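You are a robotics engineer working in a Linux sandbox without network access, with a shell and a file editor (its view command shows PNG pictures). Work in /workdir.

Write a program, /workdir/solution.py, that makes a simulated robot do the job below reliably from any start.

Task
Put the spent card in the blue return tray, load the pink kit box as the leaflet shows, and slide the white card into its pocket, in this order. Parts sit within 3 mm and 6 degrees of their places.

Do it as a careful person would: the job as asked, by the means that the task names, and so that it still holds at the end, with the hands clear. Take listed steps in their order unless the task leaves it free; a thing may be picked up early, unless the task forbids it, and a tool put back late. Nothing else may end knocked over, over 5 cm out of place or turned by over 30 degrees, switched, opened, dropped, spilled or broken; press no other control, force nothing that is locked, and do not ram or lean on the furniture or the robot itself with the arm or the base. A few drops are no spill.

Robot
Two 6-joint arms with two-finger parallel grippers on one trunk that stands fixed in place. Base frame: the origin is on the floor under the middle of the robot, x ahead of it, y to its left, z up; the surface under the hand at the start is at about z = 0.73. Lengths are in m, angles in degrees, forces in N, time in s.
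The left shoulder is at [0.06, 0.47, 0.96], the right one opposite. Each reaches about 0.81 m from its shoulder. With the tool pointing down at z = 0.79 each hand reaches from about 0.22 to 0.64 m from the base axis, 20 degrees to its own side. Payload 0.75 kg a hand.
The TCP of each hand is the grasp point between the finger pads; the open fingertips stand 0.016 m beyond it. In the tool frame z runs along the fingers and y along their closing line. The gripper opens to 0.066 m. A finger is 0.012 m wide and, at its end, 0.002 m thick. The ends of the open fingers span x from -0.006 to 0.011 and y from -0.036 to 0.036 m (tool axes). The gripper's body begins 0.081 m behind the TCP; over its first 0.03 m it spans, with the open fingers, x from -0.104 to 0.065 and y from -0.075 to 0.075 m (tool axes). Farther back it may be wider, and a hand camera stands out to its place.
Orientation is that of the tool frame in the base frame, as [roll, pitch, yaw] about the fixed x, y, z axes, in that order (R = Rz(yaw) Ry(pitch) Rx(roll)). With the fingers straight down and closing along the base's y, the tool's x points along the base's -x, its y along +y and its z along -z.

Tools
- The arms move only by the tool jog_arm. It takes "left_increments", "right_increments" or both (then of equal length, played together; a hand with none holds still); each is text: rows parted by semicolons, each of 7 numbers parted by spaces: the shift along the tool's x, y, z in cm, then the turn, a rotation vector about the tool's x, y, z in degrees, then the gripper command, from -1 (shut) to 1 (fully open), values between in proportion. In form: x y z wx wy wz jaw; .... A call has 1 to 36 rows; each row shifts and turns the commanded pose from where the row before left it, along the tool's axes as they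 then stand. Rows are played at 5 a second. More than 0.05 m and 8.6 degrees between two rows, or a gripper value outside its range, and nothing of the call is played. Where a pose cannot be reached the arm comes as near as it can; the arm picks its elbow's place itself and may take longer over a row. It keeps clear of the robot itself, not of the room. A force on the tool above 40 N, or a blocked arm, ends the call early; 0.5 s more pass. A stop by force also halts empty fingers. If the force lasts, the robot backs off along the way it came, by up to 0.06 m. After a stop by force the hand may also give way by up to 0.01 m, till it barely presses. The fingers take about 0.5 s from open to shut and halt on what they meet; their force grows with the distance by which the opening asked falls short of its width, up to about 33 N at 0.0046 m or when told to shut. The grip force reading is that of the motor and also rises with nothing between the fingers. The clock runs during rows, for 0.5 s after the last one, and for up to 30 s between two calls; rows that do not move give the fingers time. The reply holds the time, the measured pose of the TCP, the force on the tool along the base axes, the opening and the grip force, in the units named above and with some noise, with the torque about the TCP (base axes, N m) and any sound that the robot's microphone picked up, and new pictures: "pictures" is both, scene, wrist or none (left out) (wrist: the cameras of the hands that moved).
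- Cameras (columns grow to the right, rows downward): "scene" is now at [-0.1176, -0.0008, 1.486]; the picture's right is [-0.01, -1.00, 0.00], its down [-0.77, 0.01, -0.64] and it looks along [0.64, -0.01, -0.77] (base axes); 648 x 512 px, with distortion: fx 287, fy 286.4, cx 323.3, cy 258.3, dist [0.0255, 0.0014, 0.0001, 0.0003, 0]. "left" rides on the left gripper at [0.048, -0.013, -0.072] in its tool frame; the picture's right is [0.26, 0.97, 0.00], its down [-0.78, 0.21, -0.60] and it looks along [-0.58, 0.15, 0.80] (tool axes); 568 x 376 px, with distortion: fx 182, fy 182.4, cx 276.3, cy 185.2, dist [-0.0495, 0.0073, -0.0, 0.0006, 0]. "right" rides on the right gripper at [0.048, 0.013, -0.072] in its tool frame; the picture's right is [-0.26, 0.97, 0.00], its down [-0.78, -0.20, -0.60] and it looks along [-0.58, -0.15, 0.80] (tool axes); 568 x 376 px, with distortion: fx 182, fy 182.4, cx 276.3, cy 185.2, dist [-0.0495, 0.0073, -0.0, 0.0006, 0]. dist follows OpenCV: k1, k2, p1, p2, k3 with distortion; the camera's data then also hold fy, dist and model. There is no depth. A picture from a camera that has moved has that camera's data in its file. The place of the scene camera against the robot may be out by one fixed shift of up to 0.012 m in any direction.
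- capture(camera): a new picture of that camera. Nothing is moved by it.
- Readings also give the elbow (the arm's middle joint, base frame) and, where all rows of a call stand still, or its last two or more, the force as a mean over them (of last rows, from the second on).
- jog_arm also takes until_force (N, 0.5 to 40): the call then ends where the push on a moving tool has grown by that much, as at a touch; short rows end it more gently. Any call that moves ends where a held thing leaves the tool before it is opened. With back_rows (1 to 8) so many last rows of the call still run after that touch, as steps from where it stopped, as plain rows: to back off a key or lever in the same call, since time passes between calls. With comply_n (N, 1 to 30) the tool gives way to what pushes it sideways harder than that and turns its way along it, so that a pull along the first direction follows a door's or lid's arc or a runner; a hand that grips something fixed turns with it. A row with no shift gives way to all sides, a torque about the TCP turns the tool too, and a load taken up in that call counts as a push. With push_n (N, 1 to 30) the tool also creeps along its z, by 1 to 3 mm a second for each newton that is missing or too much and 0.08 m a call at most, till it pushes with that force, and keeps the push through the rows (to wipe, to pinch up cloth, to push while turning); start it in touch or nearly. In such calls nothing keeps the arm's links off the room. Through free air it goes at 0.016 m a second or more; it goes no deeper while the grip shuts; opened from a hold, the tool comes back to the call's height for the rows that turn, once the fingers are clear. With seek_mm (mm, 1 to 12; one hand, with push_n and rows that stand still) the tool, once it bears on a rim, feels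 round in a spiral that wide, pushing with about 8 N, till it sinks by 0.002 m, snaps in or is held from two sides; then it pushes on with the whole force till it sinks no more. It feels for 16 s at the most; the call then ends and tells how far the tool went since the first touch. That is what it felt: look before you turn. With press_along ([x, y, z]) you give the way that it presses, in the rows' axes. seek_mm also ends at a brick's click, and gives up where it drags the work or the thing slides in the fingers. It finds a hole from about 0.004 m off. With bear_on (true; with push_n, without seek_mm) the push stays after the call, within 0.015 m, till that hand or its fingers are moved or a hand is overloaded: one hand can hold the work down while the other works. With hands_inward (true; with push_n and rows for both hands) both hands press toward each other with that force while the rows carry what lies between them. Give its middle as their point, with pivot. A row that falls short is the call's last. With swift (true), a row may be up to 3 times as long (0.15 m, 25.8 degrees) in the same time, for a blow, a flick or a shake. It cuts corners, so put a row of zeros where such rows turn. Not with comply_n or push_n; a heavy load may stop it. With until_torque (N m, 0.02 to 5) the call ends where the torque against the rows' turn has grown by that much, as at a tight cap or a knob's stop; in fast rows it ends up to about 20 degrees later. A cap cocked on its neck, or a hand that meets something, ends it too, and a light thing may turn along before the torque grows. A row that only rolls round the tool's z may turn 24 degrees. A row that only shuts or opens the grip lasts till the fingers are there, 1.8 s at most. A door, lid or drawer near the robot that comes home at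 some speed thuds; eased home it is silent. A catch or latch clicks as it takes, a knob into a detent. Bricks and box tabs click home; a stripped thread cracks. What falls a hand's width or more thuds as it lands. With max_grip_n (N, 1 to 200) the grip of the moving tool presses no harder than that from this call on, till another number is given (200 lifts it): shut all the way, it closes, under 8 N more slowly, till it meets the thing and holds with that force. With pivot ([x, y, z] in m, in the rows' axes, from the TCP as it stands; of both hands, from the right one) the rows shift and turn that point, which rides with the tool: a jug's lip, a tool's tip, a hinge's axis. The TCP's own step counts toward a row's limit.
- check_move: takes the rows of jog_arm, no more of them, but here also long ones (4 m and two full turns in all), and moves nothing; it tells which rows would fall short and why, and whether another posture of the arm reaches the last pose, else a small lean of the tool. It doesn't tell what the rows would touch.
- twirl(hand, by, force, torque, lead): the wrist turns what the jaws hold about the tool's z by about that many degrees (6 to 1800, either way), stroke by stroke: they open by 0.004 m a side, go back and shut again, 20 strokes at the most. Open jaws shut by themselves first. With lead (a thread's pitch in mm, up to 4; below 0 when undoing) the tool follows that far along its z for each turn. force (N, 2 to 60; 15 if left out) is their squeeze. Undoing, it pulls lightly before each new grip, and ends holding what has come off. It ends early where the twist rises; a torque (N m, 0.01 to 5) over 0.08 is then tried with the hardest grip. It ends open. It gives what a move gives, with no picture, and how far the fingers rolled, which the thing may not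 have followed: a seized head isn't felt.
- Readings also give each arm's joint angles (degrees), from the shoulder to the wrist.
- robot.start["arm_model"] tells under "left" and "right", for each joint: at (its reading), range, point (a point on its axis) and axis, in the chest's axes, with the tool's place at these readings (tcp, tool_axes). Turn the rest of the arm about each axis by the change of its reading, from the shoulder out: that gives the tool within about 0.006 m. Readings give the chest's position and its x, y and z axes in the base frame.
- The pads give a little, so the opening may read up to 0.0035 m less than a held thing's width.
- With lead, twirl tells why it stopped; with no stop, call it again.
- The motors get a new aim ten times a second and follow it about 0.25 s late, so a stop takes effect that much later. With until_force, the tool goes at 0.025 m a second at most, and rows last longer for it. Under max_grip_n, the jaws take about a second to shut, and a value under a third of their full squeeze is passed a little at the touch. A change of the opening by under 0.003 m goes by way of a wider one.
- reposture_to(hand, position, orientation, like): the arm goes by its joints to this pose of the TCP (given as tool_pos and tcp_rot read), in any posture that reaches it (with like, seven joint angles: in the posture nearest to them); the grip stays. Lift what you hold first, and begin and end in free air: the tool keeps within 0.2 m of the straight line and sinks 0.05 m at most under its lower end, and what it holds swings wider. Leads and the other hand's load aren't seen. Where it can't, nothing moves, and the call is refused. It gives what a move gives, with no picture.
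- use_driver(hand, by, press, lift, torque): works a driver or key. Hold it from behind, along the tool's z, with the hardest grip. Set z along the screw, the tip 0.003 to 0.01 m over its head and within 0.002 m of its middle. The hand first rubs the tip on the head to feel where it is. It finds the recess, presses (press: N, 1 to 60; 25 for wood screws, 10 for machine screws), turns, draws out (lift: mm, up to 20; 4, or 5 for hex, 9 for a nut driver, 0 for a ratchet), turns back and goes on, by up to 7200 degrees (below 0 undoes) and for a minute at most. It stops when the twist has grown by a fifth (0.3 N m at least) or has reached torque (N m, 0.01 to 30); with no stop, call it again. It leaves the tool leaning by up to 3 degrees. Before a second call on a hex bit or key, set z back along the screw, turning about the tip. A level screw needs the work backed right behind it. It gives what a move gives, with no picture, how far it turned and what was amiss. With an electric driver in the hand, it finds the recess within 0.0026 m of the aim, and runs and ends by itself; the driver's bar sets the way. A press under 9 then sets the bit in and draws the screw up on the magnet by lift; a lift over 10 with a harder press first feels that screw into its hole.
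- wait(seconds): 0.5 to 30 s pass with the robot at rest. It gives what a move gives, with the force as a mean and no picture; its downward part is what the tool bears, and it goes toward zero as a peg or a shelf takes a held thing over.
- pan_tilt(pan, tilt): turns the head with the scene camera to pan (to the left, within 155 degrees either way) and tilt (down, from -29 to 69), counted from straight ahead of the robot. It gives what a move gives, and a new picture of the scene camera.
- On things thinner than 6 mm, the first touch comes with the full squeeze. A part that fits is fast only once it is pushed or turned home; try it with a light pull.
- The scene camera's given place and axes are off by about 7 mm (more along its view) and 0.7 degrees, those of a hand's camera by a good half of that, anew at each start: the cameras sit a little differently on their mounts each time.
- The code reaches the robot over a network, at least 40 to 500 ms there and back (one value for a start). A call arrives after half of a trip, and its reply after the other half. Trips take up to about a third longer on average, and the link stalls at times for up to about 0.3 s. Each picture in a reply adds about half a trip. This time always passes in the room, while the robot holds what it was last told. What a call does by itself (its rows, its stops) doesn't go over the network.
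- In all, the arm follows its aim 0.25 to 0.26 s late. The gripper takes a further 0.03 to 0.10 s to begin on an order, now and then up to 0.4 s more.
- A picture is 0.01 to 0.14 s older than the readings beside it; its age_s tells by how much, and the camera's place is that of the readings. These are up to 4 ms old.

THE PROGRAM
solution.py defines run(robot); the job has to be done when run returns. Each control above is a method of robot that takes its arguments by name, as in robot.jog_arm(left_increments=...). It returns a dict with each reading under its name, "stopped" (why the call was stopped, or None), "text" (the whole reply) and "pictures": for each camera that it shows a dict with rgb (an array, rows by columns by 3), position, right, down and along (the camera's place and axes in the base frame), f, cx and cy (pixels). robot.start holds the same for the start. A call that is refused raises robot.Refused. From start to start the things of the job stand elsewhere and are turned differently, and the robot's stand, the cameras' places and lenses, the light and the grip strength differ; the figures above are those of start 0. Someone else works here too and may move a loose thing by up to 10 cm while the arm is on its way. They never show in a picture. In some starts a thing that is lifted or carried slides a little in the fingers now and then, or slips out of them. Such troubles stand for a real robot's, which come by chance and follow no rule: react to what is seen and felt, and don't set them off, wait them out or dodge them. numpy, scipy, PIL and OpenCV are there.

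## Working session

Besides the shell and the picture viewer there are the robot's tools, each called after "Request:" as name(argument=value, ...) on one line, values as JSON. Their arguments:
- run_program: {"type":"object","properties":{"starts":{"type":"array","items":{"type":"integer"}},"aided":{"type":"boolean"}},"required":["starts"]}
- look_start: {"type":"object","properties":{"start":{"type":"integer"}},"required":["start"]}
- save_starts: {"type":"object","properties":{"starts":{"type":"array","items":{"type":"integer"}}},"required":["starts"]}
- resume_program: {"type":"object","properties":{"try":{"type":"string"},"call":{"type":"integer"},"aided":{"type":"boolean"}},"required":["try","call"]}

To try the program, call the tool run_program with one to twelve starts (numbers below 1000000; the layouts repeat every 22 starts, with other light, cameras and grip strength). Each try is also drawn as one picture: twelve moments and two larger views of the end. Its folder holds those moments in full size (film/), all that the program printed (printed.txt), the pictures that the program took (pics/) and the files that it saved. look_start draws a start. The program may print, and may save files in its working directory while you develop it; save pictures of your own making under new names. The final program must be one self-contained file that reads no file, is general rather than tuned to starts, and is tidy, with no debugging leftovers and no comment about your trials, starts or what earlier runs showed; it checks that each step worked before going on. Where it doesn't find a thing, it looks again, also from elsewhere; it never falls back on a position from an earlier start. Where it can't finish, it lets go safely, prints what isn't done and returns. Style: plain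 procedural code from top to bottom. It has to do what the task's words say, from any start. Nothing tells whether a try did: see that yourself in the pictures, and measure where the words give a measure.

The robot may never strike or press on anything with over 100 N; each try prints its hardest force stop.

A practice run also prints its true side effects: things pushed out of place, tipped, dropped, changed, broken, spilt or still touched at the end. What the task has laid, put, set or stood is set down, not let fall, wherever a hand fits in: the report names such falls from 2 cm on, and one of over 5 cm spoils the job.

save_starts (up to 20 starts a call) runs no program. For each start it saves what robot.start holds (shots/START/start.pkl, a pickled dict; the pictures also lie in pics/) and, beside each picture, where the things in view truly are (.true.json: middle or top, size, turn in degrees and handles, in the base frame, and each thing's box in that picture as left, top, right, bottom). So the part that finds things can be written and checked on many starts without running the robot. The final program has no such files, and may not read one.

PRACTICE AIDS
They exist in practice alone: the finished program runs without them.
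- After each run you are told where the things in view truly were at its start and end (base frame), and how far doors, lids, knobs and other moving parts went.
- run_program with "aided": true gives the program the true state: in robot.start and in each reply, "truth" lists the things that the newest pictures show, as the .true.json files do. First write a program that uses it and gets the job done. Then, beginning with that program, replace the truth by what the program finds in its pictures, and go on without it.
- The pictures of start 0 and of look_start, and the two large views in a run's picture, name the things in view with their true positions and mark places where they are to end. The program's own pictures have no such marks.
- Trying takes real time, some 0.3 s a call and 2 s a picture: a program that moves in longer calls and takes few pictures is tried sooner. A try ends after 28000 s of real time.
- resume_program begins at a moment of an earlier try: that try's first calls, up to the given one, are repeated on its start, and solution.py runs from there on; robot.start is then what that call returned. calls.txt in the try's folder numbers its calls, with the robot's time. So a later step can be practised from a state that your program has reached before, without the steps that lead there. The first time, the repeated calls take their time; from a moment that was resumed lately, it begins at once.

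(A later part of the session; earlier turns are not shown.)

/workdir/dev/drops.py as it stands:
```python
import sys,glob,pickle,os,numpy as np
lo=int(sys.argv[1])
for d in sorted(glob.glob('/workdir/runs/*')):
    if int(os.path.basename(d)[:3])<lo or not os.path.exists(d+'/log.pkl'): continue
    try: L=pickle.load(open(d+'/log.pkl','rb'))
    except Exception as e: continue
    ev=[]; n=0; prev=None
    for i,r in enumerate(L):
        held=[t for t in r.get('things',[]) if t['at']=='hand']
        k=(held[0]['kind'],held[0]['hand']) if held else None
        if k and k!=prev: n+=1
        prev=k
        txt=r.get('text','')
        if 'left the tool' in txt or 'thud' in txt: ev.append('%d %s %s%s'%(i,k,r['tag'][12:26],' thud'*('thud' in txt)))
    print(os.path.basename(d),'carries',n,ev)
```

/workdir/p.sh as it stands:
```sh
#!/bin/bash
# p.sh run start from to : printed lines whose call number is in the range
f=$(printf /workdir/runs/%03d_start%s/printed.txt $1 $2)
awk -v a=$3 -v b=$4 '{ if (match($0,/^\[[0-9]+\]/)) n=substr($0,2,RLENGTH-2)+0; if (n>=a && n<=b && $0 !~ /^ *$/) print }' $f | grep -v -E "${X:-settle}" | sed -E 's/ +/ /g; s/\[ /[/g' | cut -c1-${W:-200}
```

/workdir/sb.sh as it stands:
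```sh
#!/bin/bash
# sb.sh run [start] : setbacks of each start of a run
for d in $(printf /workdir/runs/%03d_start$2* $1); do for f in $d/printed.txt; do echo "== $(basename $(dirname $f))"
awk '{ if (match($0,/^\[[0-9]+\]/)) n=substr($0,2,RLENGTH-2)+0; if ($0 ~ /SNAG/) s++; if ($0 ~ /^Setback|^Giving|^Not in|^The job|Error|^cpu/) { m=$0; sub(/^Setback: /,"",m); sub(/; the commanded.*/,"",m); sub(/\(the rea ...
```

Request:
run_program(starts=[66,68,71,74,79,82,84,85,76,69], aided=true)

```text
start 66: the program ran to its end; ended at 1324 s after 709 calls; force stops 0; side effects: none; picture: runs/021_start66/film.png
truly, at the start (base frame, m): spent card middle [0.418, 0.0, 0.907], turned -90.0 degrees; blue return tray top [0.713, -0.406, 0.733], turned -120.0 degrees; divider middle [0.482, 0.429, 0.786], turned -94.0 degrees; divider middle [0.478, 0.379, 0.786], turned -94.0 degrees; flanged pin middle [0.416, -0.317, 0.759], turned 167.0 degrees; flanged pin middle [0.411, -0.538, 0.755], turned -26.0 degrees; flanged pin middle [0.519, -0.343, 0.759], turned 34.0 degrees; hex stopper middle [0.451, -0.393, 0.751], turned -13.0 degrees; hex stopper middle [0.477, -0.23, 0.747], turned 169.0 degrees; hex stopper middle [0.337, -0.469, 0.747], turned 5.0 degrees; bump stop middle [0.351, -0.205, 0.753], turned 24.0 degrees; bump stop middle [0.325, -0.342, 0.753], turned 66.0 degrees; order card middle [0.474, 0.329, 0.775], turned -4.0 degrees; kit box middle [0.564, 0.0, 0.844], turned -90.0 degrees; slotted stand middle [0.478, 0.379, 0.745], turned -94.0 degrees; picking tray middle [0.47, -0.365, 0.735], turned -90.0 degrees
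truly, at the end (base frame, m): spent card middle [0.723, -0.409, 0.735], turned -118.0 degrees; blue return tray top [0.711, -0.406, 0.733], turned -120.0 degrees; divider middle [0.569, 0.057, 0.852], turned -90.0 degrees; divider middle [0.571, -0.053, 0.852], turned 90.0 degrees; flanged pin middle [0.502, 0.112, 0.849], turned 36.0 degrees; flanged pin middle [0.571, 0.112, 0.849], turned 165.0 degrees; flanged pin middle [0.643, 0.112, 0.849], turned -2.0 degrees; hex stopper middle [0.503, 0.002, 0.844], turned -90.0 degrees; hex stopper middle [0.573, 0.002, 0.844], turned 91.0 degrees; hex stopper middle [0.643, 0.002, 0.844], turned 151.0 degrees; bump stop middle [0.612, -0.108, 0.847], turned 35.0 degrees; bump stop middle [0.533, -0.108, 0.847], turned -176.0 degrees; order card middle [0.417, 0.0, 0.907], turned -90.0 degrees; slotted stand middle [0.478, 0.378, 0.745], turned -94.0 degrees; picking tray middle [0.47, -0.365, 0.735], turned -90.0 degrees

start 68: the program ran to its end; ended at 1009 s after 524 calls; force stops 0; side effects: none; picture: runs/021_start68/film.png
truly, at the start (base frame, m): spent card middle [0.418, -0.05, 0.907], turned -90.0 degrees; blue return tray top [0.717, -0.439, 0.733], turned -94.0 degrees; divider middle [0.578, 0.378, 0.786], turned -88.0 degrees; divider middle [0.579, 0.328, 0.786], turned -88.0 degrees; flanged pin middle [0.414, -0.354, 0.759], turned 142.0 degrees; flanged pin middle [0.371, -0.575, 0.755], turned 108.0 degrees; flanged pin middle [0.51, -0.563, 0.755], turned -133.0 degrees; hex stopper middle [0.321, -0.473, 0.747], turned -3.0 degrees; hex stopper middle [0.343, -0.254, 0.747], turned 119.0 degrees; hex stopper middle [0.492, -0.377, 0.751], turned -160.0 degrees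; bump stop middle [0.425, -0.485, 0.757], turned 2.0 degrees; bump stop middle [0.325, -0.388, 0.753], turned 171.0 degrees; order card middle [0.581, 0.277, 0.775], turned 2.0 degrees; kit box middle [0.564, -0.05, 0.844], turned -90.0 degrees; picking tray middle [0.47, -0.415, 0.735], turned -90.0 degrees
truly, at the end (base frame, m): spent card middle [0.725, -0.433, 0.735], turned -91.0 degrees; blue return tray top [0.715, -0.439, 0.733], turned -95.0 degrees; divider middle [0.568, -0.104, 0.852], turned 90.0 degrees; divider middle [0.57, 0.006, 0.852], turned -90.0 degrees; flanged pin middle [0.571, 0.061, 0.849], turned 82.0 degrees; flanged pin middle [0.5, 0.06, 0.849], turned 126.0 degrees; flanged pin middle [0.64, 0.061, 0.849], turned -63.0 degrees; hex stopper middle [0.5, -0.05, 0.844], turned 150.0 degrees; hex stopper middle [0.571, -0.049, 0.844], turned -150.0 degrees; hex stopper middle [0.641, -0.049, 0.844], turned 150.0 degrees; bump stop middle [0.61, -0.16, 0.847], turned -38.0 degrees; bump stop middle [0.53, -0.159, 0.847], turned -170.0 degrees; order card middle [0.415, -0.05, 0.907], turned -90.0 degrees; picking tray middle [0.471, -0.415, 0.735], turned -90.0 degrees

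start 71: the program ran to its end; ended at 965 s after 569 calls; force stops 0; side effects: none; picture: runs/021_start71/film.png
truly, at the start (base frame, m): spent card middle [0.418, 0.05, 0.907], turned -90.0 degrees; blue return tray top [0.678, -0.361, 0.733], turned -88.0 degrees; divider middle [0.439, 0.464, 0.786], turned -62.0 degrees; divider middle [0.463, 0.42, 0.786], turned -62.0 degrees; flanged pin middle [0.342, -0.137, 0.755], turned -173.0 degrees; flanged pin middle [0.351, -0.353, 0.755], turned -168.0 degrees; flanged pin middle [0.34, -0.218, 0.755], turned -136.0 degrees; hex stopper middle [0.34, 0.104, 0.747], turned -6.0 degrees; hex stopper middle [0.419, -0.257, 0.751], turned 110.0 degrees; hex stopper middle [0.622, -0.201, 0.747], turned 85.0 degrees; bump stop middle [0.54, -0.281, 0.757], turned -73.0 degrees; bump stop middle [0.515, -0.479, 0.753], turned 15.0 degrees; order card middle [0.486, 0.375, 0.775], turned 28.0 degrees; kit box middle [0.564, 0.05, 0.844], turned -90.0 degrees; slotted stand middle [0.463, 0.42, 0.745], turned -62.0 degrees; picking tray middle [0.47, -0.315, 0.735], turned -90.0 degrees
truly, at the end (base frame, m): spent card middle [0.689, -0.351, 0.735], turned -85.0 degrees; blue return tray top [0.679, -0.359, 0.733], turned -88.0 degrees; divider middle [0.569, 0.105, 0.852], turned -90.0 degrees; divider middle [0.57, -0.005, 0.852], turned -90.0 degrees; flanged pin middle [0.638, 0.161, 0.849], turned -92.0 degrees; flanged pin middle [0.499, 0.159, 0.849], turned 82.0 degrees; flanged pin middle [0.57, 0.16, 0.849], turned -3.0 degrees; hex stopper middle [0.639, 0.05, 0.844], turned -89.0 degrees; hex stopper middle [0.57, 0.05, 0.844], turned 30.0 degrees; hex stopper middle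 [0.5, 0.05, 0.844], turned -31.0 degrees; bump stop middle [0.611, -0.06, 0.847], turned -37.0 degrees; bump stop middle [0.53, -0.061, 0.847], turned 45.0 degrees; order card middle [0.415, 0.049, 0.907], turned -90.0 degrees; slotted stand middle [0.463, 0.42, 0.745], turned -62.0 degrees; picking tray middle [0.471, -0.314, 0.735], turned -90.0 degrees

start 74: the program ran to its end; ended at 920 s after 493 calls; force stops 0; side effects: none; picture: runs/021_start74/film.png
truly, at the start (base frame, m): spent card middle [0.368, -0.05, 0.907], turned -90.0 degrees; blue return tray top [0.632, -0.448, 0.733], turned -73.0 degrees; divider middle [0.498, 0.348, 0.786], turned -68.0 degrees; divider middle [0.517, 0.302, 0.786], turned -68.0 degrees; flanged pin middle [0.301, -0.35, 0.755], turned 136.0 degrees; flanged pin middle [0.302, -0.136, 0.755], turned -30.0 degrees; flanged pin middle [0.327, -0.574, 0.755], turned -142.0 degrees; hex stopper middle [0.415, -0.353, 0.751], turned -72.0 degrees; hex stopper middle [0.401, -0.508, 0.751], turned 7.0 degrees; hex stopper middle [0.295, -0.234, 0.747], turned 9.0 degrees; bump stop middle [0.454, -0.415, 0.757], turned -160.0 degrees; bump stop middle [0.411, -0.278, 0.753], turned -94.0 degrees; order card middle [0.535, 0.255, 0.775], turned 22.0 degrees; scrap tray middle [0.465, 0.775, 0.752], turned -90.0 degrees; picking tray middle [0.424, -0.419, 0.735], turned -89.0 degrees; slotted stand middle [0.517, 0.302, 0.745], turned -68.0 degrees
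truly, at the end (base frame, m): spent card middle [0.633, -0.443, 0.735], turned 106.0 degrees; blue return tray top [0.627, -0.45, 0.733], turned -74.0 degrees; divider middle [0.521, 0.007, 0.852], turned -90.0 degrees; divider middle [0.523, -0.103, 0.852], turned 90.0 degrees; flanged pin middle [0.592, 0.063, 0.849], turned 46.0 degrees; flanged pin middle [0.452, 0.061, 0.849], turned 81.0 degrees; flanged pin middle [0.522, 0.063, 0.849], turned -152.0 degrees; hex stopper middle [0.523, -0.048, 0.844], turned -89.0 degrees; hex stopper middle [0.592, -0.047, 0.844], turned -30.0 degrees; hex stopper middle [0.452, -0.048, 0.844], turned -91.0 degrees; bump stop middle [0.562, -0.158, 0.847], turned -161.0 degrees; bump stop middle [0.483, -0.158, 0.847], turned 95.0 degrees; order card middle [0.367, -0.047, 0.907], turned -90.0 degrees; picking tray middle [0.424, -0.419, 0.735], turned -89.0 degrees; slotted stand middle [0.516, 0.302, 0.745], turned -68.0 degrees; return tray middle [0.627, -0.45, 0.752], turned -74.0 degrees

start 79: the program ran to its end; ended at 184 s after 98 calls; force stops 0; side effects: spent card was let fall 5 cm into its place; picture: runs/021_start79/film.png
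truly, at the start (base frame, m): spent card middle [0.418, 0.0, 0.907], turned -90.0 degrees; blue return tray top [0.75, -0.381, 0.733], turned -86.0 degrees; divider middle [0.603, 0.437, 0.786], turned -116.0 degrees; divider middle [0.581, 0.392, 0.786], turned -116.0 degrees; flanged pin middle [0.495, -0.243, 0.755], turned 99.0 degrees; flanged pin middle [0.342, -0.082, 0.755], turned -146.0 degrees; flanged pin middle [0.323, -0.324, 0.755], turned 42.0 degrees; hex stopper middle [0.34, -0.39, 0.747], turned -95.0 degrees; hex stopper middle [0.622, -0.27, 0.747], turned -126.0 degrees; hex stopper middle [0.393, -0.537, 0.747], turned -176.0 degrees; bump stop middle [0.562, -0.519, 0.753], turned 3.0 degrees; bump stop middle [0.468, -0.328, 0.757], turned -14.0 degrees; order card middle [0.558, 0.347, 0.775], turned -26.0 degrees; kit box middle [0.564, 0.0, 0.844], turned -90.0 degrees
truly, at the end (base frame, m): spent card middle [0.417, -0.001, 0.907], turned -90.0 degrees; blue return tray top [0.75, -0.381, 0.733], turned -86.0 degrees; divider middle [0.603, 0.437, 0.786], turned -116.0 degrees; divider middle [0.581, 0.392, 0.786], turned -116.0 degrees; flanged pin middle [0.495, -0.243, 0.755], turned 99.0 degrees; flanged pin middle [0.342, -0.082, 0.755], turned -146.0 degrees; flanged pin middle [0.323, -0.324, 0.755], turned 42.0 degrees; hex stopper middle [0.34, -0.39, 0.747], turned -95.0 degrees; hex stopper middle [0.622, -0.27, 0.747], turned -126.0 degrees; hex stopper middle [0.393, -0.537, 0.747], turned -176.0 degrees; bump stop middle [0.562, -0.519, 0.753], turned 3.0 degrees; bump stop middle [0.468, -0.328, 0.757], turned -14.0 degrees; order card middle [0.558, 0.347, 0.775], turned -26.0 degrees; picking tray middle [0.47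, -0.365, 0.735], turned -90.0 degrees; slotted stand middle [0.581, 0.392, 0.745], turned -116.0 degrees

start 82: the program ran to its end; ended at 867 s after 554 calls; force stops 0; side effects: none; picture: runs/021_start82/film.png
truly, at the start (base frame, m): spent card middle [0.368, 0.1, 0.907], turned -90.0 degrees; blue return tray top [0.67, -0.278, 0.733], turned -62.0 degrees; divider middle [0.553, 0.498, 0.786], turned -63.0 degrees; divider middle [0.576, 0.453, 0.786], turned -63.0 degrees; flanged pin middle [0.301, -0.169, 0.755], turned 43.0 degrees; flanged pin middle [0.408, -0.226, 0.759], turned 20.0 degrees; flanged pin middle [0.476, -0.282, 0.759], turned 150.0 degrees; hex stopper middle [0.319, -0.412, 0.747], turned -169.0 degrees; hex stopper middle [0.288, -0.116, 0.747], turned 6.0 degrees; hex stopper middle [0.405, -0.421, 0.747], turned -30.0 degrees; bump stop middle [0.378, -0.138, 0.755], turned -108.0 degrees; bump stop middle [0.279, -0.29, 0.753], turned 134.0 degrees; order card middle [0.599, 0.408, 0.775], turned 27.0 degrees; picking tray middle [0.42, -0.265, 0.735], turned -90.0 degrees; kit box middle [0.514, 0.1, 0.844], turned -90.0 degrees
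truly, at the end (base frame, m): spent card middle [0.679, -0.276, 0.735], turned 115.0 degrees; blue return tray top [0.67, -0.278, 0.733], turned -62.0 degrees; divider middle [0.524, 0.153, 0.852], turned -90.0 degrees; divider middle [0.523, 0.043, 0.852], turned -90.0 degrees; flanged pin middle [0.592, 0.21, 0.849], turned 133.0 degrees; flanged pin middle [0.522, 0.208, 0.849], turned 40.0 degrees; flanged pin middle [0.451, 0.208, 0.849], turned 150.0 degrees; hex stopper middle [0.453, 0.097, 0.844], turned -30.0 degrees; hex stopper middle [0.593, 0.099, 0.844], turned 30.0 degrees; hex stopper middle [0.523, 0.099, 0.844], turned -90.0 degrees; bump stop middle [0.564, -0.012, 0.847], turned -99.0 degrees; bump stop middle [0.483, -0.013, 0.847], turned -5.0 degrees; order card middle [0.368, 0.098, 0.907], turned -90.0 degrees; slotted stand middle [0.576, 0.453, 0.745], turned -63.0 degrees; picking tray middle [0.42, -0.266, 0.735], turned -90.0 degrees

start 84: the program ran to its end; ended at 1221 s after 772 calls; force stops 0; side effects: none; picture: runs/021_start84/film.png
truly, at the start (base frame, m): spent card middle [0.468, 0.05, 0.907], turned -90.0 degrees; blue return tray top [0.697, -0.295, 0.733], turned -89.0 degrees; divider middle [0.56, 0.473, 0.786], turned -60.0 degrees; divider middle [0.585, 0.43, 0.786], turned -60.0 degrees; flanged pin middle [0.679, -0.473, 0.755], turned 12.0 degrees; flanged pin middle [0.454, -0.382, 0.759], turned 109.0 degrees; flanged pin middle [0.44, -0.478, 0.755], turned 85.0 degrees; hex stopper middle [0.406, -0.06, 0.747], turned 155.0 degrees; hex stopper middle [0.537, -0.227, 0.751], turned 125.0 degrees; hex stopper middle [0.583, -0.308, 0.751], turned 27.0 degrees; bump stop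 middle [0.388, -0.225, 0.753], turned 4.0 degrees; bump stop middle [0.368, -0.357, 0.753], turned 88.0 degrees; order card middle [0.61, 0.386, 0.775], turned 30.0 degrees; picking tray middle [0.52, -0.315, 0.735], turned -90.0 degrees; kit box middle [0.614, 0.05, 0.844], turned -90.0 degrees; return tray middle [0.697, -0.295, 0.752], turned -89.0 degrees
truly, at the end (base frame, m): spent card middle [0.708, -0.298, 0.735], turned -91.0 degrees; blue return tray top [0.693, -0.296, 0.733], turned -91.0 degrees; divider middle [0.624, 0.105, 0.852], turned -90.0 degrees; divider middle [0.624, -0.005, 0.852], turned -90.0 degrees; flanged pin middle [0.697, 0.159, 0.849], turned 90.0 degrees; flanged pin middle [0.628, 0.16, 0.849], turned 110.0 degrees; flanged pin middle [0.558, 0.161, 0.849], turned 179.0 degrees; hex stopper middle [0.697, 0.049, 0.844], turned 150.0 degrees; hex stopper middle [0.627, 0.05, 0.844], turned -30.0 degrees; bump stop middle [0.665, -0.061, 0.847], turned -91.0 degrees; bump stop middle [0.586, -0.059, 0.847], turned 44.0 degrees; order card middle [0.472, 0.05, 0.907], turned -90.0 degrees; slotted stand middle [0.585, 0.43, 0.745], turned -60.0 degrees; picking tray middle [0.52, -0.315, 0.735], turned -90.0 degrees

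start 85: the program ran to its end; ended at 636 s after 258 calls; force stops 0; side effects: none; picture: runs/021_start85/film.png
truly, at the start (base frame, m): spent card middle [0.468, 0.0, 0.907], turned -90.0 degrees; blue return tray top [0.724, -0.372, 0.733], turned -102.0 degrees; divider middle [0.626, 0.357, 0.786], turned -85.0 degrees; divider middle [0.63, 0.307, 0.786], turned -85.0 degrees; flanged pin middle [0.414, -0.158, 0.755], turned -39.0 degrees; flanged pin middle [0.508, -0.427, 0.759], turned -157.0 degrees; flanged pin middle [0.373, -0.306, 0.755], turned -32.0 degrees; hex stopper middle [0.56, -0.237, 0.747], turned 128.0 degrees; hex stopper middle [0.411, -0.513, 0.747], turned -24.0 degrees; hex stopper middle [0.555, -0.365, 0.751], turned -37.0 degrees; bump stop middle [0.488, -0.305, 0.757], turned 156.0 degrees; bump stop middle [0.476, -0.537, 0.753], turned -4.0 degrees; order card middle [0.634, 0.256, 0.775], turned 5.0 degrees; kit box middle [0.614, 0.0, 0.844], turned -90.0 degrees
truly, at the end (base frame, m): spent card middle [0.738, -0.368, 0.735], turned -103.0 degrees; blue return tray top [0.722, -0.372, 0.733], turned -103.0 degrees; divider middle [0.626, 0.357, 0.786], turned -85.0 degrees; divider middle [0.63, 0.307, 0.786], turned -85.0 degrees; flanged pin middle [0.414, -0.158, 0.755], turned -39.0 degrees; flanged pin middle [0.68, 0.113, 0.849], turned 63.0 degrees; flanged pin middle [0.61, 0.113, 0.849], turned 129.0 degrees; hex stopper middle [0.56, -0.237, 0.747], turned 128.0 degrees; hex stopper middle [0.411, -0.513, 0.747], turned -24.0 degrees; hex stopper middle [0.555, -0.365, 0.751], turned -37.0 degrees; bump stop middle [0.488, -0.305, 0.757], turned 156.0 degrees; bump stop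 middle [0.476, -0.537, 0.753], turned -4.0 degrees; order card middle [0.634, 0.256, 0.775], turned 5.0 degrees; picking tray middle [0.52, -0.365, 0.735], turned -90.0 degrees

start 76: the program ran to its end; ended at 854 s after 525 calls; force stops 0; side effects: none; picture: runs/021_start76/film.png
truly, at the start (base frame, m): spent card middle [0.368, 0.0, 0.907], turned -90.0 degrees; blue return tray top [0.704, -0.365, 0.733], turned -83.0 degrees; divider middle [0.529, 0.435, 0.786], turned -78.0 degrees; divider middle [0.54, 0.387, 0.786], turned -78.0 degrees; flanged pin middle [0.321, -0.504, 0.755], turned 17.0 degrees; flanged pin middle [0.404, -0.441, 0.759], turned 104.0 degrees; flanged pin middle [0.277, -0.309, 0.755], turned 166.0 degrees; hex stopper middle [0.289, -0.185, 0.747], turned 32.0 degrees; hex stopper middle [0.384, -0.281, 0.751], turned 7.0 degrees; hex stopper middle [0.39, -0.337, 0.751], turned 150.0 degrees; bump stop middle [0.593, -0.437, 0.753], turned 110.0 degrees; bump stop middle [0.284, -0.43, 0.753], turned -102.0 degrees; order card middle [0.55, 0.337, 0.775], turned 12.0 degrees; kit box middle [0.514, 0.0, 0.844], turned -90.0 degrees; picking tray middle [0.419, -0.358, 0.735], turned -92.0 degrees
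truly, at the end (base frame, m): spent card middle [0.711, -0.36, 0.735], turned -83.0 degrees; blue return tray top [0.699, -0.367, 0.733], turned -84.0 degrees; divider middle [0.52, 0.056, 0.852], turned -90.0 degrees; divider middle [0.519, -0.054, 0.852], turned 90.0 degrees; flanged pin middle [0.451, 0.111, 0.849], turned 178.0 degrees; flanged pin middle [0.59, 0.112, 0.849], turned -156.0 degrees; flanged pin middle [0.52, 0.111, 0.849], turned 59.0 degrees; hex stopper middle [0.452, 0.001, 0.844], turned 30.0 degrees; hex stopper middle [0.521, 0.001, 0.844], turned -30.0 degrees; hex stopper middle [0.591, 0.002, 0.844], turned 91.0 degrees; bump stop middle [0.56, -0.109, 0.847], turned 119.0 degrees; bump stop middle [0.479, -0.109, 0.85], turned -73.0 degrees; order card middle [0.366, -0.001, 0.907], turned -90.0 degrees; picking tray middle [0.419, -0.357, 0.735], turned -92.0 degrees; slotted stand middle [0.54, 0.386, 0.745], turned -78.0 degrees

start 69: the program ran to its end; ended at 1897 s after 957 calls; force stops 1, the hardest at 40 N; side effects: none; picture: runs/021_start69/film.png
truly, at the start (base frame, m): spent card middle [0.368, 0.05, 0.907], turned -90.0 degrees; blue return tray top [0.701, -0.317, 0.733], turned -85.0 degrees; divider middle [0.603, 0.435, 0.786], turned -93.0 degrees; divider middle [0.6, 0.385, 0.786], turned -93.0 degrees; flanged pin middle [0.292, -0.307, 0.755], turned -67.0 degrees; flanged pin middle [0.285, -0.245, 0.755], turned 140.0 degrees; flanged pin middle [0.5, -0.3, 0.759], turned -148.0 degrees; hex stopper middle [0.299, -0.079, 0.747], turned 50.0 degrees; hex stopper middle [0.376, -0.32, 0.751], turned 85.0 degrees; hex stopper middle [0.286, -0.411, 0.747], turned -116.0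 degrees; bump stop middle [0.293, -0.17, 0.753], turned -131.0 degrees; bump stop middle [0.407, -0.399, 0.757], turned -39.0 degrees; order card middle [0.598, 0.335, 0.775], turned -3.0 degrees; picking tray middle [0.425, -0.328, 0.735], turned -93.0 degrees; kit box middle [0.514, 0.05, 0.844], turned -90.0 degrees; return tray middle [0.701, -0.317, 0.752], turned -85.0 degrees
truly, at the end (base frame, m): spent card middle [0.715, -0.314, 0.735], turned -85.0 degrees; blue return tray top [0.701, -0.317, 0.733], turned -86.0 degrees; divider middle [0.603, 0.435, 0.786], turned -93.0 degrees; divider middle [0.6, 0.385, 0.786], turned -93.0 degrees; flanged pin middle [0.52, 0.159, 0.849], turned -75.0 degrees; flanged pin middle [0.45, 0.16, 0.849], turned -134.0 degrees; flanged pin middle [0.591, 0.159, 0.849], turned -81.0 degrees; hex stopper middle [0.45, 0.05, 0.844], turned 33.0 degrees; hex stopper middle [0.59, 0.05, 0.844], turned -24.0 degrees; hex stopper middle [0.521, 0.05, 0.844], turned -150.0 degrees; bump stop middle [0.56, -0.061, 0.847], turned -126.0 degrees; bump stop middle [0.558, 0.12, 0.856], turned -26.0 degrees; order card middle [0.598, 0.335, 0.775], turned -3.0 degrees; picking tray middle [0.425, -0.337, 0.735], turned -93.0 degrees
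```

```bash
cd /workdir; ./sb.sh 21 | cut -c1-1300; export OPENBLAS_NUM_THREADS=1; python3 dev/drops.py 21 | cut -c1-300
```

```text
== 021_start66
95 the right arm stopped in row 9 (right hand): the held thing left the tool | 253 (1 snags) the right arm stopped in row 14 (right hand): the held thing left the tool | 368 (7 snags) the stopper does not go in. | 408 (1 snags) the stopper does not show in the right hand. | 408 the right arm stopped in row 1 (right hand): the held thing left the tool | 707 (4 snags) The job is done. | 707 cpu 211.883533586 wall 2391.733848810196 calls 710 pics 322 | 
== 021_start68
245 (4 snags) the right arm stopped in row 10 (right hand): the held thing left the tool | 522 (1 snags) The job is done. | 522 cpu 111.873022225 wall 1719.6955034732819 calls 525 pics 244 | 
== 021_start69
215 the left arm stopped in row 9 (left hand): the held thing left the tool | 349 (5 snags) the right hand does not get round the stopper. | 369 the stopper slid to the edge of the fingers. | 386 the stopper slid to the edge of the fingers. | 409 the bump stop is not where it was. | 455 the right arm stopped in row 10 (right hand): the held thing left the tool | 475 the right arm stopped in row 6 (right hand): the force on the tool passed its limit at 40 N  | 588 (6 snags) the bump stop does not go in. | 644 (6 snags) the bump stop does not go in. | 704 (6 snags) the bump stop does not go in. | 763 (6 snags) the bump stop does not go in. | 829 (6 snags) the bump stop does not go in. | 885 (6 snags) the bump stop does not go in. | 941 (6 snags) the bump stop does not go in. | 944 Giving up: the bump stop does not get to its place. | 954 Not in place: bump stop, divider, divider, white card. | 954 cpu 387.14226211700003 wall 3510.4695880413055 calls 958 pics 395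 | 
== 021_start71
235 (1 snags) the right arm does not reach. | 567 (5 snags) The job is done. | 567 cpu 105.575293587 wall 1690.247083902359 calls 570 pics 253 | 
== 021_start74
491 (6 snags) The job is done. | 491 cpu 87.630241565 wall 1584.614060640335 calls 494 pics 231 | 
== 021_start76
191 the left arm stopped in row 1 (left hand): the held thing left the tool | 523 (5 snags) The job is done. | 523 cpu 108.623620148 wall 1503.3614497184753 calls 526 pics 245 | 
== 021_start79
67 no hand can bring the spent card to its place. | 70 no hand can bring the spent card to its place. | 73 no hand can bring the spent card to its place. | 76 no hand can bring the spent card to its place. | 79 no hand can bring the spent card to its place. | 82 no hand can bring the spent card to its place. | 85 no hand can bring the spent card to its place. | 88 no hand can bring the spent card to its place. | 91 no hand can bring the spent card to its place. | 94 Giving up: the spent card does not get to its place. | 94 Not in place: spent card, pin, pin, pin, stopper, stopper, stopper, bump stop, bump stop, divider, divider, wh | 94 cpu 37.865549564 wall 352.8862566947937 calls 99 pics 53 | 
== 021_start82
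552 (8 snags) The job is done. | 552 cpu 103.378860897 wall 1543.8902583122253 calls 555 pics 255 | 
== 021_start84
494 (13 snags) the bump stop does not go in. | 712 (6 snags) the white card does not go in. | 770 (1 snags) The job is done. | 770 cpu 132.692039113 wall 2294.743063688278 calls 773 pics 339 | 
== 021_start85
181 (6 snags) the pin does not go in. | 257 no hand can bring the pin to its place. | 257 no hand can bring the pin to its place. | 257 no hand can bring the pin to its place. | 257 no hand can bring the pin to its place. | 257 no hand can bring the pin to its place. | 257 no hand can bring the pin to its place. | 257 no hand can bring the pin to its place. | 257 no hand can bring the pin to its place. | 257 no hand can bring the pin to its place. | 257 Giving up: the pin does not get to its place. | 257 Not in place: pin, stopper, stopper, stopper, bump stop, bump stop, divider, divider, white card. | 257 cpu 216.837237055 wall 1166.1542301177979 calls 259 pics 103 | 
021_start66 carries 19 ["96 ('pin', 'right') travel<hover<p", "254 ('stopper', 'right') travel<hover<p", "409 ('stopper', 'right') tempt<take_sto"]
021_start68 carries 15 ["246 ('stopper', 'right') travel<hover<p"]
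021_start69 carries 19 ["216 ('stopper', 'left') travel<hover<p", "456 ('bump stop', 'right') travel<hover<p"]
021_start71 carries 16 []
021_start74 carries 13 []
021_start76 carries 16 ["192 ('stopper', 'left') travel<hover<p"]
021_start79 carries 1 []
021_start82 carries 15 []
021_start84 carries 17 []
021_start85 carries 6 []
```

```bash
cd /workdir; X="settle|steer|part\?" W=210 ./p.sh 21 79 55 70; echo; X="settle|steer|part\?|locate" W=200 ./p.sh 21 85 110 258 | head -70
```

```text
[58] spent card (-152.0 0.0 140.0 | yaw 90.0 lean 0.0)
[58] stand (6.8 393.4 -1.4 | yaw -26.2 lean 0.2)
[58] divider (6.9 393.4 6.6 | yaw -26.2 lean 0.2)
[58] divider (28.9 438.2 6.6 | yaw -26.2 lean 1.5)
[58] white card (-15.2 348.5 6.6 | yaw -26.2 lean 1.5)
[58] tray (183.0 -375.8 -4.0 | yaw -86.5 lean 0.1)
[58] pin (-246.2 -326.3 1.2 | yaw -0.0 lean 0.0)
[58] stopper (-228.9 -392.6 4.4 | yaw -0.2 lean 0.0)
[58] bump stop (-102.4 -326.7 1.3 | yaw -0.0 lean 0.0)
[58] bump stop (-8.2 -514.8 -0.6 | yaw 0.0 lean 0.0)
[58] stopper (-179.0 -535.2 0.5 | yaw -23.7 lean 0.0)
[58] pin (-227.5 -84.4 1.4 | yaw 0.0 lean 0.0)
[58] stopper (49.8 -266.5 1.6 | yaw 23.5 lean 0.0)
[58] pin (-76.1 -236.9 -1.0 | yaw 0.0 lean 0.0)
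[58] PLAN spent card (-152.0 0.0 140.0 | yaw 90.0 lean 0.0) -27.8 right take [-60. 0. 65.] (-152.0 -57.0 213.0 | yaw -90.0 lean 180.0) -> goal (220.9 -373.4 -1.1 | yaw -86.5 lean 29.9)
[67] locate spent card (-148.4 -0.3 200.0 | yaw 89.9 lean 1.8) moved [0.18 -2.55 0.63 -1.53 -0.04 0.16] 131 0.95 0.86 (315, 0.98) w 0.2
Setback: no hand can bring the spent card to its place.
[67] SETBACK 153.0
[67] truth [([-152, 0, 200], -90.0, 0)]
[70] locate spent card (-147.7 -0.1 199.5 | yaw 89.7 lean 1.9) moved [0.05 -0.45 -0.75 -0.1 -0. -0.12] 131 0.96 0.86 (313, 0.98) w 0.2
Setback: no hand can bring the spent card to its place.
[70] SETBACK 155.1
[70] truth [([-152, 0, 200], -90.0, 0)]

[112] PLAN pin (-221.2 -60.5 23.3 | yaw 149.8 lean 2.3) -13.4 left carry [-1.11 -0.2 39.85] (67.8 110.6 147.7 | yaw 160.1 lean 136.4) -> goal (70.0 110.0 100.0 | yaw 0.0 lean 0.0)
[115] stage 0 [-3.26 3.08 -2.94] [-4.9, 2.5, 1.9] el 22 lag [0.51 -0.11 -1. -1. ]
[121] stage 1 [0.73 -1.89 21.94] [-9.9, 7.6, -0.4] el 38 lag [0.51 -0.11 -1. -1. ]
[122] SNAG [6.26 -3.7 22.68]
[128] stage 0 [-19.27 11.49 0.3 ] [-3.9, 2.1, -3.0] el 18 lag [1.16 -0.11 -0.54 -0.77]
[135] stage 1 [-78.18 33.88 11.97] [-0.6, -8.4, 14.5] el 13 lag [1.16 -0.11 -0.54 -0.77]
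[137] SNAG [-69.99 30.94 11.43]
[139] stage 0 [-73.23 40.96 18.41] [-5.8, 1.9, 4.5] el 14 lag [1.16 -0.11 -0.54 -0.77]
[146] stage 1 [-64.32 26.64 10.39] [4.0, -9.5, 11.3] el 15 lag [1.16 -0.11 -0.54 -0.77]
[148] SNAG [-67.27 28.45 10.27]
[150] stage 0 [-66.25 35.99 8.12] [8.4, -7.8, 4.1] el 18 lag [1.16 -0.11 -0.54 -0.77]
[157] stage 1 [-63.81 31. 15.12] [-3.0, -4.1, 3.8] el 20 lag [1.16 -0.11 -0.54 -0.77]
[159] SNAG [-64.57 31.11 14.76]
[161] stage 0 [-64.63 35.22 7.67] [9.3, -7.7, 5.7] el 18 lag [1.16 -0.11 -0.54 -0.77]
[168] stage 1 [-61.08 28.87 13.39] [11.1, -11.5, 6.3] el 16 lag [1.16 -0.11 -0.54 -0.77]
[170] SNAG [-61.07 28.32 13.55]
[172] stage 0 [-65.28 37. 5.99] [6.2, -5.4, 1.4] el 16 lag [1.16 -0.11 -0.54 -0.77]
[179] stage 1 [-64.17 29.85 9.78] [8.9, -11.9, 9.1] el 16 lag [1.16 -0.11 -0.54 -0.77]
[181] SNAG [-64.16 29.86 9.35]
Setback: the pin does not go in.
[182] SETBACK 437.1
[182] truth [([-206, -158, 0], -39.0, 0), ([0, 148, 116], -6.0, 1), ([-247, -306, 0], -32.0, 0)]
[184] PLAN pin (10.0 145.8 117.6 | yaw 140.1 lean 0.4) -29.5 left carry [-0.81 0.05 40.03] (-69.4 54.2 154.2 | yaw 149.4 lean 160.5) -> rest (-70.0 55.0 105.6 | yaw 0.0 lean 0.0)
[188] stage 0 [-2.06 -0.95 -3.7 ] [-12.0, 11.2, -3.5] el 37 lag [0.43 0.29 -0.5 -0.65]
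[192] stage 1 [1.99 -1.94 3.84] [0.8, -1.1, 1.3] el 39 lag [0.42 0.19 -0.5 -0.65]
[195] PLAN pin (-70.0 55.0 105.6 | yaw 130.0 lean 0.0) -20.7 left take [0. 0. 42.] (-69.4 58.6 155.3 | yaw 80.0 lean 134.0) -> goal (70.0 110.0 100.0 | yaw 0.0 lean 0.0)
[205] PLAN pin (-65.5 51.5 139.4 | yaw 130.4 lean 0.7) -14.7 left carry [-2.33 3.52 40.3 ] (70.1 109.3 147.9 | yaw 157.8 lean 132.4) -> goal (70.0 110.0 100.0 | yaw 0.0 lean 0.0)
[208] stage 0 [-1.53 1.69 -3.52] [-13.4, 10.0, -0.7] el 38 lag [0.68 0.25 -0.86 -1. ]
[212] stage 1 [-0.76 0.57 -0.06] [-10.4, 7.0, 0.8] el 39 lag [-0.09 0.32 -0.86 -1. ]
[216] truth [([-206, -158, 0], -39.0, 0), ([60, 113, 94], 63.0, 0), ([-247, -306, 0], -32.0, 0)]
[216] PLAN pin (-249.5 -308.0 0.4 | yaw 0.0 lean 0.0) -16.2 right take [0. 0. 27.] (-246.9 -306.5 35.4 | yaw -150.0 lean 180.0) -> rest (-228.0 -60.0 0.0 | yaw 0.0 lean 0.0)
[225] PLAN pin (-242.4 -310.0 24.1 | yaw -0.1 lean 1.5) -16.0 right carry [0.88 0.53 23.15] (-231.3 -57.3 31.0 | yaw -39.8 lean 178.1) -> rest (-228.0 -60.0 0.0 | yaw 0.0 lean 0.0)
[229] stage 0 [0.09 0.83 0.43] [0.1, 2.0, 0.9] el 73 lag [-0.34 0.11 0.2 0.19]
[232] stage 1 [0.34 -0.26 2.18] [-4.6, -4.8, 7.3] el 73 lag [-0.34 0.11 0.2 0.19]
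[235] PLAN pin (-228.0 -60.0 0.0 | yaw 110.0 lean 0.0) -3.5 left take [0. 0. 27.] (-229.3 -58.9 35.4 | yaw 140.0 lean 148.0) -> goal (0.0 110.0 94.0 | yaw 0.0 lean 0.0)
[244] PLAN pin (-225.2 -63.2 24.3 | yaw 110.2 lean 1.1) -4.2 left carry [-2.68 -1.28 24.55] (1.2 109.9 126.9 | yaw -170.5 lean 147.2) -> goal (0.0 110.0 94.0 | yaw 0.0 lean 0.0)
[247] stage 0 [0.01 0.04 -0.32] [-7.5, 6.6, -0.2] el 28 lag [-0.19 0.01 0.48 0.15]
[250] stage 1 [0.83 -0.47 2.17] [-6.0, 4.9, 2.4] el 28 lag [-0.19 0.01 0.48 0.15]
[254] truth [([-206, -158, 0], -39.0, 0), ([60, 113, 94], 63.0, 0), ([-10, 113, 94], 129.0, 0)]
[254] PLAN pin (-207.1 -160.0 -0.1 | yaw -0.0 lean 0.0) -18.2 right take [0. 0. 27.] (-208.8 -160.0 35.3 | yaw 180.0 lean 148.0) -> rest (-228.0 60.0 0.0 | yaw 0.0 lean 0.0)
Setback: no hand can bring the pin to its place.
[257] SETBACK 599.4
[257] truth [([-206, -158, 0], -39.0, 0), ([60, 113, 94], 63.0, 0), ([-10, 113, 94], 129.0, 0)]
Setback: no hand can bring the pin to its place.
[257] SETBACK 599.4
[257] truth [([-206, -158, 0], -39.0, 0), ([60, 113, 94], 63.0, 0), ([-10, 113, 94], 129.0, 0)]
Setback: no hand can bring the pin to its place.
[257] SETBACK 599.4
[257] truth [([-206, -158, 0], -39.0, 0), ([60, 113, 94], 63.0, 0), ([-10, 113, 94], 129.0, 0)]
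Setback: no hand can bring the pin to its place.
[257] SETBACK 599.4
[257] truth [([-206, -158, 0], -39.0, 0), ([60, 113, 94], 63.0, 0), ([-10, 113, 94], 129.0, 0)]
Setback: no hand can bring the pin to its place.
[257] SETBACK 599.4
[257] truth [([-206, -158, 0], -39.0, 0), ([60, 113, 94], 63.0, 0), ([-10, 113, 94], 129.0, 0)]
Setback: no hand can bring the pin to its place.
[257] SETBACK 599.4
[257] truth [([-206, -158, 0], -39.0, 0), ([60, 113, 94], 63.0, 0), ([-10, 113, 94], 129.0, 0)]
Setback: no hand can bring the pin to its place.
[257] SETBACK 599.4
[257] truth [([-206, -158, 0], -39.0, 0), ([60, 113, 94], 63.0, 0), ([-10, 113, 94], 129.0, 0)]
Setback: no hand can bring the pin to its place.
[257] SETBACK 599.4
[257] truth [([-206, -158, 0], -39.0, 0), ([60, 113, 94], 63.0, 0), ([-10, 113, 94], 129.0, 0)]
Setback: no hand can bring the pin to its place.
[257] SETBACK 599.4
[257] truth [([-206, -158, 0], -39.0, 0), ([60, 113, 94], 63.0, 0), ([-10, 113, 94], 129.0, 0)]
Giving up: the pin does not get to its place.
Not in place: pin, stopper, stopper, stopper, bump stop, bump stop, divider, divider, white card.
cpu 216.837237055 wall 1166.1542301177979 calls 259 pics 103
```

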